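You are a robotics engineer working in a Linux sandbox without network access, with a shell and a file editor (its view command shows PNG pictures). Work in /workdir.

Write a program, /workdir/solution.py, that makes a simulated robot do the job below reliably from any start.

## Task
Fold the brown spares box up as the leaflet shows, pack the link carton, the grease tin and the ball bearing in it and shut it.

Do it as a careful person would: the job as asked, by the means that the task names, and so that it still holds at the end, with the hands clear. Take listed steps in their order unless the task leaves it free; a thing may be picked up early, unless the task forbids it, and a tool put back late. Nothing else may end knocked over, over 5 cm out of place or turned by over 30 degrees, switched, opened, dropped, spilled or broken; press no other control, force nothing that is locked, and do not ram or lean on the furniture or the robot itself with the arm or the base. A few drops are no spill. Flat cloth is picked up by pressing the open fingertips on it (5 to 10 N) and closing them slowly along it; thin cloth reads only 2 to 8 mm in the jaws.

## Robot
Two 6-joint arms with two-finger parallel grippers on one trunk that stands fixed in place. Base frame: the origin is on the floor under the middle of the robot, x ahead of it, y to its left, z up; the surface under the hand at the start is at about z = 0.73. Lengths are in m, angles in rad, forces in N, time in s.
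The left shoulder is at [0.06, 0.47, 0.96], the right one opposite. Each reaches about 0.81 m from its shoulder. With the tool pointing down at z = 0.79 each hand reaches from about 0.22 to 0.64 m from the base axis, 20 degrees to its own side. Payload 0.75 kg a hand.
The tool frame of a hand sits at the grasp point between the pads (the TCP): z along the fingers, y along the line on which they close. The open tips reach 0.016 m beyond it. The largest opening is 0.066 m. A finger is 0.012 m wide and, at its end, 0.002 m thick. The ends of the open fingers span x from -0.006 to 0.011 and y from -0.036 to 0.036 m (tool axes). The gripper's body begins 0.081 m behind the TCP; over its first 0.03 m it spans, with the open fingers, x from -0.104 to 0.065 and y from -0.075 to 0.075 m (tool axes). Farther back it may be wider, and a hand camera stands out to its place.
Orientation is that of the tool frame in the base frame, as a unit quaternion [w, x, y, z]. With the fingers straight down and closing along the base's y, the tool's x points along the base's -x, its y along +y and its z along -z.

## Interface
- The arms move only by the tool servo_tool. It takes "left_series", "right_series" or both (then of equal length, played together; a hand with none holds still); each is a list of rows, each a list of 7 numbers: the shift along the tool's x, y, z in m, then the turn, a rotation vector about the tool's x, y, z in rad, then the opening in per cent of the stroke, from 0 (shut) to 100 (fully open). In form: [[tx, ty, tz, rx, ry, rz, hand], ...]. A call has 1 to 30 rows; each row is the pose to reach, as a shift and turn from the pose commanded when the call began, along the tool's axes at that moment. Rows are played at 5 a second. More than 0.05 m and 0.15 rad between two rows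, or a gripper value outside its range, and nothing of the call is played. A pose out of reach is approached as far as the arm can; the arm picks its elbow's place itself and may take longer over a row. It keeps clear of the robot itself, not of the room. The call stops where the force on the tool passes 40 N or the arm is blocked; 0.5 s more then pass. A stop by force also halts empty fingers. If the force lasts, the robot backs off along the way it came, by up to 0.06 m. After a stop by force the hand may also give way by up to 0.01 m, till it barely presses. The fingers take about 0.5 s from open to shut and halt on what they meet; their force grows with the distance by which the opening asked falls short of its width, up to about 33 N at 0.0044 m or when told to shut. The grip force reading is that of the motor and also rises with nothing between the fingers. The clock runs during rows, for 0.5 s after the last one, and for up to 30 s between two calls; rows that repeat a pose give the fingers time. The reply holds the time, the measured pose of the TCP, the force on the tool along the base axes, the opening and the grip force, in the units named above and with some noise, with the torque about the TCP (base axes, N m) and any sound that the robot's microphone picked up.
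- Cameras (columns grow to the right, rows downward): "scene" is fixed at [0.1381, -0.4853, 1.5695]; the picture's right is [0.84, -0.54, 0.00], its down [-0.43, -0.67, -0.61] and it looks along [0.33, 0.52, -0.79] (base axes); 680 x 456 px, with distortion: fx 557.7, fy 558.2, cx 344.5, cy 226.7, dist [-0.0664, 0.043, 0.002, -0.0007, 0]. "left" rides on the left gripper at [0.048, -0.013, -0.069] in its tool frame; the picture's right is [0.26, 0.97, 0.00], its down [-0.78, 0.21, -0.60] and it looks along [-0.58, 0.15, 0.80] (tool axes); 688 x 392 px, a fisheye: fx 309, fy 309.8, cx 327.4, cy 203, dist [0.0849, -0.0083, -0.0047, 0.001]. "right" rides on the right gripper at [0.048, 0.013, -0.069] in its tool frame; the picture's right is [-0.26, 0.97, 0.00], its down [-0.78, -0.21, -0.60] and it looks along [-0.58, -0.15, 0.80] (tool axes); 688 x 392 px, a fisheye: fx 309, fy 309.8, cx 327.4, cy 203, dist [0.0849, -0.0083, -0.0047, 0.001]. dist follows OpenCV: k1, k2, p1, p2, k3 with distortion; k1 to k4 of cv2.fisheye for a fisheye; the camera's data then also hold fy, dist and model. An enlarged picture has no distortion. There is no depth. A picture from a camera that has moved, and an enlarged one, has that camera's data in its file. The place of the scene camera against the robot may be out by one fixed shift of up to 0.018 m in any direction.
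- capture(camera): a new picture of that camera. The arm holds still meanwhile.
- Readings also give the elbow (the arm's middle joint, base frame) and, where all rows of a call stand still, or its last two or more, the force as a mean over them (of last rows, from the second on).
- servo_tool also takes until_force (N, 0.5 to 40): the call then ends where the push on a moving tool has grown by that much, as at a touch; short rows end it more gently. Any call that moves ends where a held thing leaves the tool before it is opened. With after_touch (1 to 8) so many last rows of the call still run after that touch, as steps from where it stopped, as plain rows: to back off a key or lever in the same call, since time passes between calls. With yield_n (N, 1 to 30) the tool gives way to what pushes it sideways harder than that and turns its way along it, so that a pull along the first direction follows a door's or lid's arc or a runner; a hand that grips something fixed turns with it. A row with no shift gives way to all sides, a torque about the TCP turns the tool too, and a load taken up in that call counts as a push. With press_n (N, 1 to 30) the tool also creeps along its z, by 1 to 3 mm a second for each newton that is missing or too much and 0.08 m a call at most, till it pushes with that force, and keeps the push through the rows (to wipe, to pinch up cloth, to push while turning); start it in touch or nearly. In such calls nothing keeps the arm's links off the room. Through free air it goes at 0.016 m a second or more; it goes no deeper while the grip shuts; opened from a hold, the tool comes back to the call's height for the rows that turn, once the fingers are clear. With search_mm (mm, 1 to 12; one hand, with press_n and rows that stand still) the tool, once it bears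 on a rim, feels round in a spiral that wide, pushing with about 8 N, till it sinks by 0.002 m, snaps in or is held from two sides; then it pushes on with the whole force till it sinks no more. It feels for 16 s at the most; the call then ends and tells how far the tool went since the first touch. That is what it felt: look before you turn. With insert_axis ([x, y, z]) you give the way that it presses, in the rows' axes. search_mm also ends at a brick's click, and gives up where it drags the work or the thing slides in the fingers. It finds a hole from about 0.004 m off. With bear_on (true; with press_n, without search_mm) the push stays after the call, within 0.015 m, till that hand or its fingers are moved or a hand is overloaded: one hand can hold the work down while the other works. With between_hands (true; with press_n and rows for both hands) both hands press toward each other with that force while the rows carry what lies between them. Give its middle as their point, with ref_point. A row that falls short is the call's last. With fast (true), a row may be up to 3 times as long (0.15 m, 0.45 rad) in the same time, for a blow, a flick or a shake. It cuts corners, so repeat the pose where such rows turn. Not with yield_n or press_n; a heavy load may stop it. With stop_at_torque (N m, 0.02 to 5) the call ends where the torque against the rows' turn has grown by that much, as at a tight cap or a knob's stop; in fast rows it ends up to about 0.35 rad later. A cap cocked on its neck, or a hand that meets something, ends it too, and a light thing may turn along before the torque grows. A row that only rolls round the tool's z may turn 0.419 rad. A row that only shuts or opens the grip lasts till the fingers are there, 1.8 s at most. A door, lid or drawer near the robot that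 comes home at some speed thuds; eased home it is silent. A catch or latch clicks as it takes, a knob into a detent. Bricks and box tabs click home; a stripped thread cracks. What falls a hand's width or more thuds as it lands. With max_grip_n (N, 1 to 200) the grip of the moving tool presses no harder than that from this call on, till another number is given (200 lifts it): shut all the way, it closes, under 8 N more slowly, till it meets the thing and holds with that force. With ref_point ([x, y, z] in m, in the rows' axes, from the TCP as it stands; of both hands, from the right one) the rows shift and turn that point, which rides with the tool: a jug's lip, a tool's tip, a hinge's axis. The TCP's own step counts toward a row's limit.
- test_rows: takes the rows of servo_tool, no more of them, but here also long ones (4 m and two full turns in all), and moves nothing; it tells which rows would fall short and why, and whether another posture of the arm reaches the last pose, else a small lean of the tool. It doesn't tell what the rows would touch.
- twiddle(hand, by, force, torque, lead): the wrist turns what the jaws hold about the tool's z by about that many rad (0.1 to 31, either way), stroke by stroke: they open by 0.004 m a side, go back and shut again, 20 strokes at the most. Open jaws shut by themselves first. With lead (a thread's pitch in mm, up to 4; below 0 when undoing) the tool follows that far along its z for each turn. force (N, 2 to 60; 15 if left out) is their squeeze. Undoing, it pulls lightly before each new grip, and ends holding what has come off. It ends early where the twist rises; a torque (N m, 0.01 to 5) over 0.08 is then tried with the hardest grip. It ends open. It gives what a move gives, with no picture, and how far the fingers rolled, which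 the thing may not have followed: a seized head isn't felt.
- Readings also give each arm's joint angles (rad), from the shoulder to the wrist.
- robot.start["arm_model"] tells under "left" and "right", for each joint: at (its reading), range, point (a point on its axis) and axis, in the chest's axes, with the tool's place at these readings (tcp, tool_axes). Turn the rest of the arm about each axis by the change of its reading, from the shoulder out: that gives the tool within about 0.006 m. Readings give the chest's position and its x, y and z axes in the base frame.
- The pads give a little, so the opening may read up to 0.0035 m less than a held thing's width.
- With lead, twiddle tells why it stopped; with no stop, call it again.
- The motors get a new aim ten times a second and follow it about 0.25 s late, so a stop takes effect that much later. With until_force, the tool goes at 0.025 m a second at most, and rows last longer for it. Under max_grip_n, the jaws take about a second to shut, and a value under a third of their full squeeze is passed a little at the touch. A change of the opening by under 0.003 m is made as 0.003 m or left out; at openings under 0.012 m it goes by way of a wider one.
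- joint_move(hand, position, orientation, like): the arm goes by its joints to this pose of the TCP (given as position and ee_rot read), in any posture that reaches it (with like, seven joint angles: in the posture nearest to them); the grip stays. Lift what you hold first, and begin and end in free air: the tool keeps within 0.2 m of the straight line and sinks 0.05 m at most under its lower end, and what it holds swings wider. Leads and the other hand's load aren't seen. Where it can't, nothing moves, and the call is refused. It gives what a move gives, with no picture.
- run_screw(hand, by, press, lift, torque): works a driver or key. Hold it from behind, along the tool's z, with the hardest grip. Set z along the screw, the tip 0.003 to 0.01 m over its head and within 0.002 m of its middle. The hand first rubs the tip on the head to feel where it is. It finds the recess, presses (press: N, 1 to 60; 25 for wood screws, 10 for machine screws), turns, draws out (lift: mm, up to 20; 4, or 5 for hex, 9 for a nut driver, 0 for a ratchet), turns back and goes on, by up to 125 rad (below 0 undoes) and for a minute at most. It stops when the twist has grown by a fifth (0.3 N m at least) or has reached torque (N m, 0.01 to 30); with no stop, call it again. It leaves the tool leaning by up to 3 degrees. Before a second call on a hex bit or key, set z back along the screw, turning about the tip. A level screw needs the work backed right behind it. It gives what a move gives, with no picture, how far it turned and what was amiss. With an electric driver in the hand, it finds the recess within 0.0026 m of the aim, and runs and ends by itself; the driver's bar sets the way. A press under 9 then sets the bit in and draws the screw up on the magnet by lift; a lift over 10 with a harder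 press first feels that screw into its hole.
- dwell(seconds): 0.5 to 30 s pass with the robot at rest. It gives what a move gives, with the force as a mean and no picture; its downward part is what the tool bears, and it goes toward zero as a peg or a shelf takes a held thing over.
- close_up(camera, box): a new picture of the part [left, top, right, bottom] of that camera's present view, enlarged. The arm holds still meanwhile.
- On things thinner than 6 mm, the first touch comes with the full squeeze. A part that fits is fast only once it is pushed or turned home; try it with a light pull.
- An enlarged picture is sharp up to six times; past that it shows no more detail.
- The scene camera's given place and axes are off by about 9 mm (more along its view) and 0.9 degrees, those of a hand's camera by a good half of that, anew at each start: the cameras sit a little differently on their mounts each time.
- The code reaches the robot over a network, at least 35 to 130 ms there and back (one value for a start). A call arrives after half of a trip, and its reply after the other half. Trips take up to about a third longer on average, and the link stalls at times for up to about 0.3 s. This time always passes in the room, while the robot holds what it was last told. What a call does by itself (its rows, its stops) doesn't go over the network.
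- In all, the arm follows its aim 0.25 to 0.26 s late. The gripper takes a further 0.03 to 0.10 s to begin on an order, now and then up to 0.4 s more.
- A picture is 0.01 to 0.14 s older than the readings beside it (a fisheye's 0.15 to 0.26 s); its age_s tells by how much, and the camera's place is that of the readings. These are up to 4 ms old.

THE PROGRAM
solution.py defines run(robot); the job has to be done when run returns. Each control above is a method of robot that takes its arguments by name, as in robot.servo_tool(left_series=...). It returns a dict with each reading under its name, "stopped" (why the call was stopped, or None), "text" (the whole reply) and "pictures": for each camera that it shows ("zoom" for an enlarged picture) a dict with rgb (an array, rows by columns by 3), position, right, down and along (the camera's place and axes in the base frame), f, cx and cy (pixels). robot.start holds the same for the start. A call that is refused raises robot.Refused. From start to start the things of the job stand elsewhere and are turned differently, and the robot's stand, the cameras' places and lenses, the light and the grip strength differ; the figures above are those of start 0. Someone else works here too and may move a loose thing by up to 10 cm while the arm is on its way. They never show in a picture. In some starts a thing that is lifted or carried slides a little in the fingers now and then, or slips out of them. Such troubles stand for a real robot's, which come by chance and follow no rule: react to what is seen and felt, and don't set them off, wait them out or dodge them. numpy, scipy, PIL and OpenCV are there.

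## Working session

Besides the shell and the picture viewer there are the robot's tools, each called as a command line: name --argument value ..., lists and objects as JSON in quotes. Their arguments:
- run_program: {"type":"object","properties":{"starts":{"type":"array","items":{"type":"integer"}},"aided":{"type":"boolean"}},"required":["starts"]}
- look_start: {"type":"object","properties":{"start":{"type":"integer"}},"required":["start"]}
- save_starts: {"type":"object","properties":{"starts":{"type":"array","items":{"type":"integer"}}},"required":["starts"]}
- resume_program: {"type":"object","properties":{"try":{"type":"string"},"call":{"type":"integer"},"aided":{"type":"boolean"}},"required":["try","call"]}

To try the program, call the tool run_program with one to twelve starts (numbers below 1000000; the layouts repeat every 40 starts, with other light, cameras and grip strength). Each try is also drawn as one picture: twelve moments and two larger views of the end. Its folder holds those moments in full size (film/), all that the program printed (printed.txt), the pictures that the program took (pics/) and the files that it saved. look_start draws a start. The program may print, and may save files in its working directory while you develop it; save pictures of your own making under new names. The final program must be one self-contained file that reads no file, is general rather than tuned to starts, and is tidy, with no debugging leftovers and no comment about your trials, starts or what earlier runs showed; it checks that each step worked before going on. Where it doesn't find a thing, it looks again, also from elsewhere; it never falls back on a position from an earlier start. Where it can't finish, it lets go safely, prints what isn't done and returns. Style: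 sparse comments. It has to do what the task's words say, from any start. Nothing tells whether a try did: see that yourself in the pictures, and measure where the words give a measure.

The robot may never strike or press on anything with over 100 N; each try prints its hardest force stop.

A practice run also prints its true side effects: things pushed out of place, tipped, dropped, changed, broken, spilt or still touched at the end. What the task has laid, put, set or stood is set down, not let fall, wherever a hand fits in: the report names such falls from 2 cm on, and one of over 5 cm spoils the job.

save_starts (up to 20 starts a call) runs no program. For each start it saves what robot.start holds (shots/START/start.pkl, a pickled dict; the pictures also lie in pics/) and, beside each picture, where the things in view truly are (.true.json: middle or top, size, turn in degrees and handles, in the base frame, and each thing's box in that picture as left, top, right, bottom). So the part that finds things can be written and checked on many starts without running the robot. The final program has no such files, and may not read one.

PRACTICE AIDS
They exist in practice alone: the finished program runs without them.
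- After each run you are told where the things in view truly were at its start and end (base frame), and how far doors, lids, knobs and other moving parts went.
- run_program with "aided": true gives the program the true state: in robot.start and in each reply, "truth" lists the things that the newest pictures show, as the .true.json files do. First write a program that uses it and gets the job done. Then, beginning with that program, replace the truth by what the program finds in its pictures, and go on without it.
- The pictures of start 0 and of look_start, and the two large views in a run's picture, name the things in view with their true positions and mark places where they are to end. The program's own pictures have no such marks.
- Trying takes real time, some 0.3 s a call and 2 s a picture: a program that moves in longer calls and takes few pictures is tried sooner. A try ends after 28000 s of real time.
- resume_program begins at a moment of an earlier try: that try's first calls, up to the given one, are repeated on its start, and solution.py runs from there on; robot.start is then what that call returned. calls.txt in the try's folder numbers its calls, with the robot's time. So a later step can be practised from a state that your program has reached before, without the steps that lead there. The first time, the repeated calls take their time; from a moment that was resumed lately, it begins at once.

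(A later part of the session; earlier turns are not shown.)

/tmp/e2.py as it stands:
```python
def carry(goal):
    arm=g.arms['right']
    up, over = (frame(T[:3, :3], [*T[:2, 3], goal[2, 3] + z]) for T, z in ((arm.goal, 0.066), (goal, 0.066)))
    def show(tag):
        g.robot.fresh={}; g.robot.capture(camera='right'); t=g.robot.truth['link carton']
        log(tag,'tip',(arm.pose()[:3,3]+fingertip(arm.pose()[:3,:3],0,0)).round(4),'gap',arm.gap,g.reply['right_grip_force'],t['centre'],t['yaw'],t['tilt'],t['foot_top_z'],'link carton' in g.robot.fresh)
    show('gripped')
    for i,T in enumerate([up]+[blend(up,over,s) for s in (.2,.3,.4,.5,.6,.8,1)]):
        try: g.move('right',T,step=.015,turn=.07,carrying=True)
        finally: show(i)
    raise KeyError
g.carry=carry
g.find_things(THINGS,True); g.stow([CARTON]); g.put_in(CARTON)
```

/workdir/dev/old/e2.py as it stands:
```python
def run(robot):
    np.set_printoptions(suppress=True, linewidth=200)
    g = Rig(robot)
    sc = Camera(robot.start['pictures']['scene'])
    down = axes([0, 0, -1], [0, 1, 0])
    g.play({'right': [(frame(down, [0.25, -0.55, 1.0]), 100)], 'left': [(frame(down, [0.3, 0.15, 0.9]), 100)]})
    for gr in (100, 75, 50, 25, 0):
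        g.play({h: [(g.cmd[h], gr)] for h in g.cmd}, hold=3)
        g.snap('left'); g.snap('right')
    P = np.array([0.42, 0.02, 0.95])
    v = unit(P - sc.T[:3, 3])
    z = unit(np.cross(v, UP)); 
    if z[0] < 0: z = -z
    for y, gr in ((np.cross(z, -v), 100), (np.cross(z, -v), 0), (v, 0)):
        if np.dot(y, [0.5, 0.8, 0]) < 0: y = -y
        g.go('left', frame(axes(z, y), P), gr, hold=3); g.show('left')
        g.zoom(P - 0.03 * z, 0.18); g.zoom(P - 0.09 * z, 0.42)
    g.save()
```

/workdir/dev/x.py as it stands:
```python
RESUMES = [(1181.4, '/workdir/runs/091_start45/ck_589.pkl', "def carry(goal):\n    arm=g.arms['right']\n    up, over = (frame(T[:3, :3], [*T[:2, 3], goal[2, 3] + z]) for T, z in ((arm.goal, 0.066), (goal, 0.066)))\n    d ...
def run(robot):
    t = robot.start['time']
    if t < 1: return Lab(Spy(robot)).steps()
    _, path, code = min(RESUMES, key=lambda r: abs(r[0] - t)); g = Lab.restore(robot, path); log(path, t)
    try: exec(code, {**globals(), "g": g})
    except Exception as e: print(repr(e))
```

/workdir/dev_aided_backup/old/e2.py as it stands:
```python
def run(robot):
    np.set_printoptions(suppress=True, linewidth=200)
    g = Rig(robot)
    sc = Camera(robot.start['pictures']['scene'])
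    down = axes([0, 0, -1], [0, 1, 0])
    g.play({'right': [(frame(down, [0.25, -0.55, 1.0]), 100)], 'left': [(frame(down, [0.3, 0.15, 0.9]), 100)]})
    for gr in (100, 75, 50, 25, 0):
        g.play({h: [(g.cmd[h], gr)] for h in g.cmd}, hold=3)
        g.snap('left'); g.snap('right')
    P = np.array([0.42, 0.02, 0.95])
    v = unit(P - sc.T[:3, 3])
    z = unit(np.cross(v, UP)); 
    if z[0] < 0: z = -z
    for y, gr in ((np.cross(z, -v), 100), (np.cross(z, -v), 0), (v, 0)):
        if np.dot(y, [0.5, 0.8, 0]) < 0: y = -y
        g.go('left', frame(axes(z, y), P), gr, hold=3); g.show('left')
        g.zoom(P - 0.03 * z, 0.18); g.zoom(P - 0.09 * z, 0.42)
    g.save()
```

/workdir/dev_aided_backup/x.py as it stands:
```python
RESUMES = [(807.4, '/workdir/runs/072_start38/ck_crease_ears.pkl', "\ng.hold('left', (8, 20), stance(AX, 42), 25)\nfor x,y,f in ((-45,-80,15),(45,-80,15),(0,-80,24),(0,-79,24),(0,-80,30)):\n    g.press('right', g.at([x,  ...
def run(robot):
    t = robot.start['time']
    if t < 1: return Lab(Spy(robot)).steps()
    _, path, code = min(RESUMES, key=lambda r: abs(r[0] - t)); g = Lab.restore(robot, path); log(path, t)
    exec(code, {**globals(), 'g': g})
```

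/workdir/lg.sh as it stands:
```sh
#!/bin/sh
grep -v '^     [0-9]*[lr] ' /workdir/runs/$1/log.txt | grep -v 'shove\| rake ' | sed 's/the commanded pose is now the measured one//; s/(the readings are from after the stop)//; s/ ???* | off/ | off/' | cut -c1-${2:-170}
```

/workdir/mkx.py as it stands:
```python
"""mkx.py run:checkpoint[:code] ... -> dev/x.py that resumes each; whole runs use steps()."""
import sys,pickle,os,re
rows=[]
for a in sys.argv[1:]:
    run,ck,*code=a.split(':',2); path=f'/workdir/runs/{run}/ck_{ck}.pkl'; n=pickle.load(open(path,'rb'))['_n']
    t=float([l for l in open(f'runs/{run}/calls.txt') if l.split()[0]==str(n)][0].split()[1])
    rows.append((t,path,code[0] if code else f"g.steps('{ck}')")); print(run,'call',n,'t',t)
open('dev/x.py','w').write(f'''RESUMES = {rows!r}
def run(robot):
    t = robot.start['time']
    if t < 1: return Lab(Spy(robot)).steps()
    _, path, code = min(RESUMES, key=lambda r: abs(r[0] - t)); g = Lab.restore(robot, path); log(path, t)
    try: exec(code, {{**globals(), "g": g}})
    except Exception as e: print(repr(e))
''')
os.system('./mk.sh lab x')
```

resume_program --try "091_start45" --call 589 --aided true

```text
start 45: the program ran to its end; ended at 1207 s after 22 calls; force stops 0; side effects: spare links was dropped, not set down; link carton was let fall 6 cm into its place; picture: runs/092_start45/film.png
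truly, at the start (base frame, m): brown spares box middle [0.408, 0.124, 0.731], turned -3.0 degrees; link carton middle [0.623, -0.168, 0.739], turned -129.0 degrees; brown spares box inside top [0.408, 0.126, 0.733], turned -3.0 degrees; grease tin middle [0.501, -0.172, 0.739], turned -164.0 degrees; ball bearing middle [0.402, -0.19, 0.739], turned 101.0 degrees; brown spares box inner wall middle [0.4, -0.044, 0.731], turned to 0.0 degrees (shut 90.0, open 0.0); brown spares box left side middle [0.302, 0.129, 0.731], turned to 0.0 degrees (shut 90.0, open 0.0); brown spares box wall top middle [0.402, -0.016, 0.731], turned to -0.0 degrees (shut 90.0, open 0.0); brown spares box left front ear middle [0.297, 0.017, 0.731], turned to -0.0 degrees (shut 90.0, open 0.0); brown spares box front wall middle [0.403, 0.013, 0.731], turned to -0.0 degrees (shut 90.0, open 0.0); brown spares box left back ear middle [0.307, 0.241, 0.731], turned to 0.0 degrees (shut 90.0, open 0.0); wheel fork middle [0.404, -0.439, 0.751], turned -88.0 degrees; brown spares box back wall middle [0.414, 0.236, 0.731], turned to -0.0 degrees (shut 90.0, open 0.0); wheel fork middle [0.274, -0.437, 0.751], turned -92.0 degrees; brown spares box right side middle [0.515, 0.119, 0.731], turned to 0.0 degrees (shut 90.0, open 0.0); brown spares box right front ear middle [0.509, 0.007, 0.731], turned to -0.0 degrees (shut 90.0, open 0.0)
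truly, at the end (base frame, m): brown spares box middle [0.419, -0.038, 0.731], turned 2.0 degrees; link carton middle [0.513, -0.175, 0.739], turned -153.0 degrees; brown spares box inside top [0.419, -0.037, 0.733], turned 2.0 degrees; grease tin middle [0.388, -0.06, 0.742], turned -162.0 degrees; ball bearing middle [0.456, -0.063, 0.742], turned 104.0 degrees; brown spares box right front ear middle [0.475, -0.12, 0.757], turned to 89.6 degrees (shut 90.0, open 0.0); brown spares box wall top middle [0.423, -0.122, 0.782], turned to 88.0 degrees (shut 90.0, open 0.0); brown spares box front wall middle [0.423, -0.125, 0.757], turned to 89.4 degrees (shut 90.0, open 0.0); brown spares box inner wall middle [0.422, -0.118, 0.757], turned to 91.1 degrees (shut 90.0, open 0.0); brown spares box right side middle [0.501, -0.035, 0.757], turned to 89.8 degrees (shut 90.0, open 0.0); brown spares box left front ear middle [0.37, -0.124, 0.757], turned to 89.6 degrees (shut 90.0, open 0.0); brown spares box left side middle [0.337, -0.042, 0.757], turned to 89.4 degrees (shut 90.0, open 0.0); brown spares box right back ear middle [0.469, 0.046, 0.757], turned to 92.1 degrees (shut 90.0, open 0.0); brown spares box left back ear middle [0.362, 0.042, 0.757], turned to 91.7 degrees (shut 90.0, open 0.0); brown spares box back wall middle [0.415, 0.073, 0.731], turned to 0.0 degrees (shut 90.0, open 0.0); polish bottle middle [0.4, 0.668, 0.77], turned -90.0 degrees
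truly, parts that move: brown spares box inner wall turns from 90 (shut) to 0 (open) degrees: 0 at the start, 0 to 119.7 on the way, 91.1 at the end; brown spares box left side turns from 90 (shut) to 0 (open) degrees: 0 at the start, 0 to 156 on the way, 89.4 at the end; brown spares box wall top turns from 90 (shut) to 0 (open) degrees: -0 at the start, -0 to 104.9 on the way, 88 at the end; brown spares box left front ear turns from 90 (shut) to 0 (open) degrees: -0 at the start, -62.9 to 139.6 on the way, 89.6 at the end; brown spares box front wall turns from 90 (shut) to 0 (open) degrees: -0 at the start, -0.1 to 92.1 on the way, 89.4 at the end; brown spares box left back ear turns from 90 (shut) to 0 (open) degrees: 0 at the start, -62.9 to 172 on the way, 91.7 at the end; brown spares box back wall turns from 90 (shut) to 0 (open) degrees: -0 at the start, -0.1 to 0.5 on the way, 0 at the end; brown spares box right side turns from 90 (shut) to 0 (open) degrees: 0 at the start, 0 to 159.1 on the way, 89.8 at the end
```

```bash
cd /workdir; ./lg.sh $(ls runs | tail -1) | tail -19
```

```text
/workdir/runs/091_start45/ck_589.pkl 1181.4
gripped tip [ 0.5256 -0.2413  0.7329] gap 0.0417 7.2 [0.531, -0.237, 0.739] -129.0 0 [0.73, 0.748] True
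0 tip [ 0.5221 -0.2419  0.7993] gap 0.0415 6.6 [0.527, -0.239, 0.806] -129.0 0 [0.797, 0.815] True
1 tip [ 0.5009 -0.1927  0.7995] gap 0.0415 6.2 [0.506, -0.19, 0.805] -139.0 0 [0.796, 0.815] True
2 tip [ 0.4891 -0.1695  0.801 ] gap 0.0415 6.6 [0.494, -0.167, 0.807] -144.0 0 [0.798, 0.816] True
  TEXT 608 stopped in row 2 (right hand): the held thing left the tool; 
3 tip [ 0.4792 -0.1456  0.7999] gap 0.0268 0.0 [0.513, -0.175, 0.739] -153.0 180 [0.73, 0.748] True
[609 1204s] CARRY stopped in row 2 (right hand): the held thing left the tool; 
```

```bash
cd /workdir
sed -i 's/^g.carry=carry/g.carry=carry; THINGS[CARTON]["grip"]=14/' /tmp/e2.py; python3 mkx.py "091_start45:589:$(cat /tmp/e2.py)"
```

```text
built
091_start45 call 589 t 1181.4
```

resume_program --try "091_start45" --call 589 --aided true

```text
start 45: the program ran to its end; ended at 1208 s after 27 calls; force stops 0; side effects: spare links is still touched; picture: runs/093_start45/film.png
truly, at the start (base frame, m): brown spares box middle [0.408, 0.124, 0.731], turned -3.0 degrees; link carton middle [0.623, -0.168, 0.739], turned -129.0 degrees; brown spares box inside top [0.408, 0.126, 0.733], turned -3.0 degrees; grease tin middle [0.501, -0.172, 0.739], turned -164.0 degrees; ball bearing middle [0.402, -0.19, 0.739], turned 101.0 degrees; brown spares box inner wall middle [0.4, -0.044, 0.731], turned to 0.0 degrees (shut 90.0, open 0.0); brown spares box left side middle [0.302, 0.129, 0.731], turned to 0.0 degrees (shut 90.0, open 0.0); brown spares box wall top middle [0.402, -0.016, 0.731], turned to -0.0 degrees (shut 90.0, open 0.0); brown spares box left front ear middle [0.297, 0.017, 0.731], turned to -0.0 degrees (shut 90.0, open 0.0); brown spares box front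 wall middle [0.403, 0.013, 0.731], turned to -0.0 degrees (shut 90.0, open 0.0); brown spares box left back ear middle [0.307, 0.241, 0.731], turned to 0.0 degrees (shut 90.0, open 0.0); wheel fork middle [0.404, -0.439, 0.751], turned -88.0 degrees; brown spares box back wall middle [0.414, 0.236, 0.731], turned to -0.0 degrees (shut 90.0, open 0.0); wheel fork middle [0.274, -0.437, 0.751], turned -92.0 degrees; brown spares box right side middle [0.515, 0.119, 0.731], turned to 0.0 degrees (shut 90.0, open 0.0); brown spares box right front ear middle [0.509, 0.007, 0.731], turned to -0.0 degrees (shut 90.0, open 0.0)
truly, at the end (base frame, m): brown spares box middle [0.419, -0.039, 0.731], turned 2.0 degrees; link carton middle [0.417, -0.001, 0.808], turned -178.0 degrees; brown spares box inside top [0.419, -0.037, 0.733], turned 2.0 degrees; grease tin middle [0.388, -0.06, 0.742], turned -162.0 degrees; ball bearing middle [0.456, -0.063, 0.742], turned 104.0 degrees; brown spares box left back ear middle [0.362, 0.042, 0.757], turned to 91.7 degrees (shut 90.0, open 0.0); brown spares box right back ear middle [0.469, 0.046, 0.757], turned to 92.1 degrees (shut 90.0, open 0.0); brown spares box left side middle [0.337, -0.042, 0.757], turned to 89.4 degrees (shut 90.0, open 0.0); brown spares box right side middle [0.501, -0.035, 0.757], turned to 89.8 degrees (shut 90.0, open 0.0); brown spares box back wall middle [0.415, 0.073, 0.732], turned to 0.0 degrees (shut 90.0, open 0.0); brown spares box wall top middle [0.422, -0.122, 0.782], turned to 88.1 degrees (shut 90.0, open 0.0); brown spares box inner wall middle [0.422, -0.118, 0.757], turned to 91.1 degrees (shut 90.0, open 0.0); brown spares box front wall middle [0.422, -0.125, 0.757], turned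 to 89.4 degrees (shut 90.0, open 0.0); brown spares box left front ear middle [0.37, -0.124, 0.757], turned to 89.6 degrees (shut 90.0, open 0.0); brown spares box lid middle [0.41, 0.179, 0.732], turned to -0.0 degrees (shut 90.0, open 0.0); brown spares box left lid wing middle [0.314, 0.179, 0.732], turned to 0.2 degrees (shut 90.0, open 0.0)
truly, parts that move: brown spares box inner wall turns from 90 (shut) to 0 (open) degrees: 0 at the start, 0 to 91.1 on the way, 91.1 at the end; brown spares box left side turns from 90 (shut) to 0 (open) degrees: 0 at the start, 0 to 89.4 on the way, 89.4 at the end; brown spares box wall top turns from 90 (shut) to 0 (open) degrees: -0 at the start, -0 to 88.1 on the way, 88.1 at the end; brown spares box left front ear turns from 90 (shut) to 0 (open) degrees: -0 at the start, -0 to 89.6 on the way, 89.6 at the end; brown spares box front wall turns from 90 (shut) to 0 (open) degrees: -0 at the start, -0 to 89.4 on the way, 89.4 at the end; brown spares box left back ear turns from 90 (shut) to 0 (open) degrees: 0 at the start, 0 to 91.7 on the way, 91.7 at the end; brown spares box back wall turns from 90 (shut) to 0 (open) degrees: -0 at the start, -0 to -0 on the way, 0 at the end; brown spares box right side turns from 90 (shut) to 0 (open) degrees: 0 at the start, 0 to 89.8 on the way, 89.8 at the end
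KeyError()
```

```bash
cd /workdir; ./lg.sh $(ls runs | tail -1) | tail -19
```

```text
/workdir/runs/091_start45/ck_589.pkl 1181.4
gripped tip [ 0.5234 -0.2409  0.7299] gap 0.0413 13.2 [0.53, -0.237, 0.739] -129.0 0 [0.73, 0.748] True
0 tip [ 0.5243 -0.2424  0.7974] gap 0.0413 13.0 [0.53, -0.238, 0.807] -129.0 0 [0.798, 0.816] True
1 tip [ 0.5019 -0.1928  0.7997] gap 0.0413 13.0 [0.508, -0.19, 0.809] -139.0 0 [0.8, 0.818] True
2 tip [ 0.4901 -0.1702  0.7987] gap 0.0413 13.2 [0.497, -0.167, 0.808] -143.0 0 [0.799, 0.817] True
3 tip [ 0.478  -0.146   0.7998] gap 0.0413 13.4 [0.485, -0.143, 0.809] -148.0 0 [0.8, 0.818] True
4 tip [ 0.4673 -0.1217  0.7981] gap 0.0413 13.2 [0.474, -0.119, 0.807] -153.0 0 [0.798, 0.816] True
5 tip [ 0.4563 -0.0964  0.7987] gap 0.0413 13.8 [0.463, -0.094, 0.808] -158.0 0 [0.798, 0.817] True
6 tip [ 0.4334 -0.0486  0.7998] gap 0.0413 13.5 [0.44, -0.047, 0.809] -168.0 0 [0.8, 0.818] True
7 tip [ 0.4111 -0.0026  0.7996] gap 0.0413 13.3 [0.417, -0.001, 0.808] -178.0 0 [0.799, 0.818] True
```

```bash
cd /workdir; ls; wc -l dev/*.py; cat mk.sh; cat mkx.py
```

```text
__pycache__
an.py
clean_v1.py
cm.py
dev
dev_aided_backup
final.py
fit_finger.py
fit_outline.py
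kt.py
lg.sh
mk.sh
mkx.py
mont.py
ov.py
pics
pt.py
runs
rv.py
shots
sm.sh
solution.py
start0
t1.py
t10.py
t11.py
t2.py
t3.py
t4.py
t5.py
t6.py
t7.py
t8.py
t9.py
tt.py
vb.py
vd.py
vs.py
vt.py
   142 dev/calib.py
    95 dev/core.py
    50 dev/eyes.py
     5 dev/head.py
   157 dev/job.py
    48 dev/kin.py
   151 dev/lab.py
    74 dev/lid.py
   218 dev/main.py
    74 dev/model.py
   215 dev/moves.py
   127 dev/pack.py
   153 dev/rig.py
    19 dev/run.py
   199 dev/sight.py
    53 dev/things.py
   195 dev/vision.py
     7 dev/x.py
  1982 total
#!/bin/sh
cd /workdir; (for f in core model vision sight things kin rig calib moves eyes pack job lid main "$@"; do cat dev/$f.py; echo; echo; done) > solution.py; python3 -m py_compile solution.py && echo built
"""mkx.py run:checkpoint[:code] ... -> dev/x.py that resumes each; whole runs use steps()."""
import sys,pickle,os,re
rows=[]
for a in sys.argv[1:]:
    run,ck,*code=a.split(':',2); path=f'/workdir/runs/{run}/ck_{ck}.pkl'; n=pickle.load(open(path,'rb'))['_n']
    t=float([l for l in open(f'runs/{run}/calls.txt') if l.split()[0]==str(n)][0].split()[1])
    rows.append((t,path,code[0] if code else f"g.steps('{ck}')")); print(run,'call',n,'t',t)
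open('dev/x.py','w').write(f'''RESUMES = {rows!r}
def run(robot):
    t = robot.start['time']
    if t < 1: return Lab(Spy(robot)).steps()
    _, path, code = min(RESUMES, key=lambda r: abs(r[0] - t)); g = Lab.restore(robot, path); log(path, t)
    try: exec(code, {{**globals(), "g": g}})
    except Exception as e: print(repr(e))
''')
os.system('./mk.sh lab x')
```

```bash
cd /workdir; cat dev/head.py dev/core.py dev/model.py
```

```text
"""Folds a mailer box up from its flat blank, packs three things in it and shuts it.

The blank serves to calibrate both arms. Each later step is planned on a model of the hinged panels, which is fitted
to pictures from both hand cameras before and after it; a step that has not worked is repeated.
"""
import heapq
import re
from contextlib import suppress

import numpy as np
import cv2
from scipy.spatial import ConvexHull
from scipy.spatial.transform import Rotation as Rot

UP = np.array([0.0, 0.0, 1.0])
TIP = 0.016


def unit(v):
    v = np.asarray(v, float)
    return v / np.linalg.norm(v)


def frame(R=None, p=(0, 0, 0)):
    T = np.eye(4)
    if R is not None:
        T[:3, :3] = R
    T[:3, 3] = p
    return T


def rot(axis, deg):
    return Rot.from_rotvec(unit(axis) * np.radians(deg)).as_matrix()


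def inv(T):
    return frame(T[:3, :3].T, -T[:3, :3].T @ T[:3, 3])


def apply(T, pts):
    return np.asarray(pts, float) @ T[:3, :3].T + T[:3, 3]


def rotvec(R):
    return Rot.from_matrix(R).as_rotvec()


def axes(z, y):
    """Tool axes with the fingers along z, closing as nearly as possible along y."""
    z = unit(z)
    y = unit(np.asarray(y, float) - z * np.dot(y, z))
    return np.column_stack([np.cross(y, z), y, z])


def blend(A, B, s):
    R = A[:3, :3] @ Rot.from_rotvec(s * rotvec(A[:3, :3].T @ B[:3, :3])).as_matrix()
    return frame(R, (1 - s) * A[:3, 3] + s * B[:3, 3])


def planar(x, y, yaw, z=0.73):
    return frame(rot(UP, yaw), (x, y, z))


def read_pose(reply, hand):
    w, x, y, z = reply[hand + '_ee_rot']
    return frame(Rot.from_quat([x, y, z, w]).as_matrix(), reply[hand + '_position'])


class Camera:
    def __init__(self, pic):
        self.rgb = pic['rgb']
        R = np.column_stack([pic['right'], pic['down'], pic['along']]).astype(float)
        self.T = frame(Rot.from_matrix(R).as_matrix(), pic['position'])
        self.f = np.array([pic['f'], pic.get('fy', pic['f'])], float)
        self.c = np.array([pic['cx'], pic['cy']], float)
        self.model = pic.get('model')
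        self.dist = np.array(pic.get('dist', []), float)

    def pixels(self, P):
        """Pixels of points given in the camera's axes."""
        P = np.asarray(P, float)
        x, y, z = P[..., 0], P[..., 1], P[..., 2]
        k = self.dist
        if self.model == 'fisheye':
            r = np.maximum(np.hypot(x, y), 1e-9)
            t = np.minimum(np.arctan2(r, z), 1.55)
            s = t * (1 + t**2 * (k[0] + t**2 * (k[1] + t**2 * (k[2] + t**2 * k[3])))) / r
            u, v = x * s, y * s
        else:
            z = np.maximum(z, 1e-3)
            u, v = x / z, y / z
            if len(k):
                r2 = np.minimum(u * u + v * v, 2.0)
                s = 1 + r2 * (k[0] + r2 * (k[1] + r2 * k[4]))
                u, v = (u * s + 2 * k[2] * u * v + k[3] * (r2 + 2 * u * u),
                        v * s + k[2] * (r2 + 2 * v * v) + 2 * k[3] * u * v)
        return np.stack([u, v], -1) * self.f + self.c

    def project(self, P):
        return self.pixels(apply(inv(self.T), P))
TABLE = 0.73
CARD = 3.0


def card_panels():
    """Panels of the blank in mm: parent, hinge point, hinge axis, outline, and which of its edges are cut."""
    P = {
        'base': (None, (0, 0), (1, 0), [(-81.5, -86.6), (81.5, -86.6), (81.5, 86.6), (-81.5, 86.6)], []),
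        'front': ('base', (0, -86.6), (-1, 0), [(-82, -136.6), (82, -136.6), (82, -86.6), (-82, -86.6)], [1, 3]),
        'top': ('front', (0, -136.6), (-1, 0), [(-78.5, -143.3), (78.5, -143.3), (78.5, -136.6), (-78.5, -136.6)], []),
        'inner': ('top', (0, -143.3), (-1, 0),
                  [(-75.7, -190), (-62, -190), (-60, -192.9), (-29, -192.9), (-27, -190), (27, -190), (29, -192.9),
                   (60, -192.9), (62, -190), (75.7, -190), (78.3, -143.3), (-78.3, -143.3)], [2, 4, 6, 9, 11]),
        'back': ('base', (0, 86.6), (1, 0), [(-81.5, 86.6), (81.5, 86.6), (81.5, 136.7), (-81.5, 136.7)], [1, 3]),
        'lid': ('back', (0, 136.7), (1, 0), [(-77, 136.7), (77, 136.7), (77, 300), (-77, 300)], []),
        'flap': ('lid', (0, 300), (1, 0), [(-71.5, 300), (71.5, 300), (60.3, 340), (-60.3, 340)], [1, 2, 3]),
    }
    half = {
        'side': ('base', (81.5, 0), (0, -1), [(81.5, -83.2), (131.6, -83.2), (131.6, 83.2), (81.5, 83.2)], [1]),
        'fear': ('side', (0, -83.2), (-1, 0), [(83.5, -141.8), (119.5, -141.8), (129.6, -121), (129.6, -83.2), (83.5, -83.2)], [0, 1, 2]),
        'bear': ('side', (0, 83.2), (1, 0), [(84.5, 83.2), (129.5, 83.2), (129.5, 120.7), (119.5, 141.1), (84.5, 141.1)], [1, 2, 3]),
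        'wing': ('lid', (77, 0), (0, -1), [(77, 142.6), (89.9, 147.5), (101.7, 159.6), (109.9, 172.2), (118.6, 189.4),
                                           (118.6, 276), (77, 292.3)], [0, 1, 2, 3, 4, 5]),
    }
    for name, (parent, at, axis, outline, cut) in half.items():
        for s in '+-':
            k = 1 if s == '+' else -1
            P[name + s] = (parent + s if parent in half else parent, (k * at[0], at[1]), (axis[0], k * axis[1]),
                           [(k * x, y) for x, y in outline], cut)
    return P


PANELS = card_panels()
SLOTS = [[(k * 26.3, -81.2), (k * 63, -81.2), (k * 63, -76.4), (k * 26.3, -76.4)] for k in (1, -1)]


def panel_frames(angles):
    """For each panel, the transform from its place in the flat blank to the box frame (m). Angles may be arrays."""
    F = {}
    for name, (parent, at, axis, _, _) in PANELS.items():
        a = np.radians(angles.get(name, 0.0))[..., None, None]
        K = np.zeros((4, 4))
        K[:3, :3] = np.cross(np.eye(3), [*axis, 0])
        K[:3, 3] = -K[:3, :3] @ [*at, CARD / 2] / 1000
        F[name] = F.get(parent, np.eye(4)) @ (np.eye(4) + np.sin(a) * K + (1 - np.cos(a)) * (K @ K))
    return F


def on_panel(name, x, y, angles, z=CARD / 2):
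    return apply(panel_frames(angles)[name], np.array([x, y, z]) / 1000)


def edge_samples(spacing=6.0):
    """Points along the cut edges: panel name, place and outward normal in the flat blank."""
    out = []
    loops = [(n, p[3], p[4], 1) for n, p in PANELS.items()] + [('base', s, [0, 1, 2, 3], -1) for s in SLOTS]
    for name, outline, cut, sense in loops:
        V = np.array(outline, float)
        area = np.sum(V[:, 0] * np.roll(V[:, 1], -1) - V[:, 1] * np.roll(V[:, 0], -1))
        for i in cut:
            a, b = V[i], V[(i + 1) % len(V)]
            length = np.linalg.norm(b - a)
            n = np.array([b[1] - a[1], a[0] - b[0]]) / length * np.sign(area) * sense
            m = max(1, int(round(length / spacing)))
            out += [(name, a + (b - a) * (k + 0.5) / m, n, sense < 0) for k in range(m)]
    return (np.array([o[0] for o in out]), np.array([o[1] for o in out]), np.array([o[2] for o in out]),
            np.array([o[3] for o in out]))


CARTON, TIN, BEARING = 'link carton', 'grease tin', 'ball bearing'
HEIGHT = 0.018
THINGS = {TIN: dict(size=(0.052, 0.052), grip=16, spot=(-34, -22)),
          BEARING: dict(size=(0.047, 0.047), grip=20, spot=(35, -23)),
          CARTON: dict(size=(0.072, 0.042), grip=8, spot=(0, 38))}
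```

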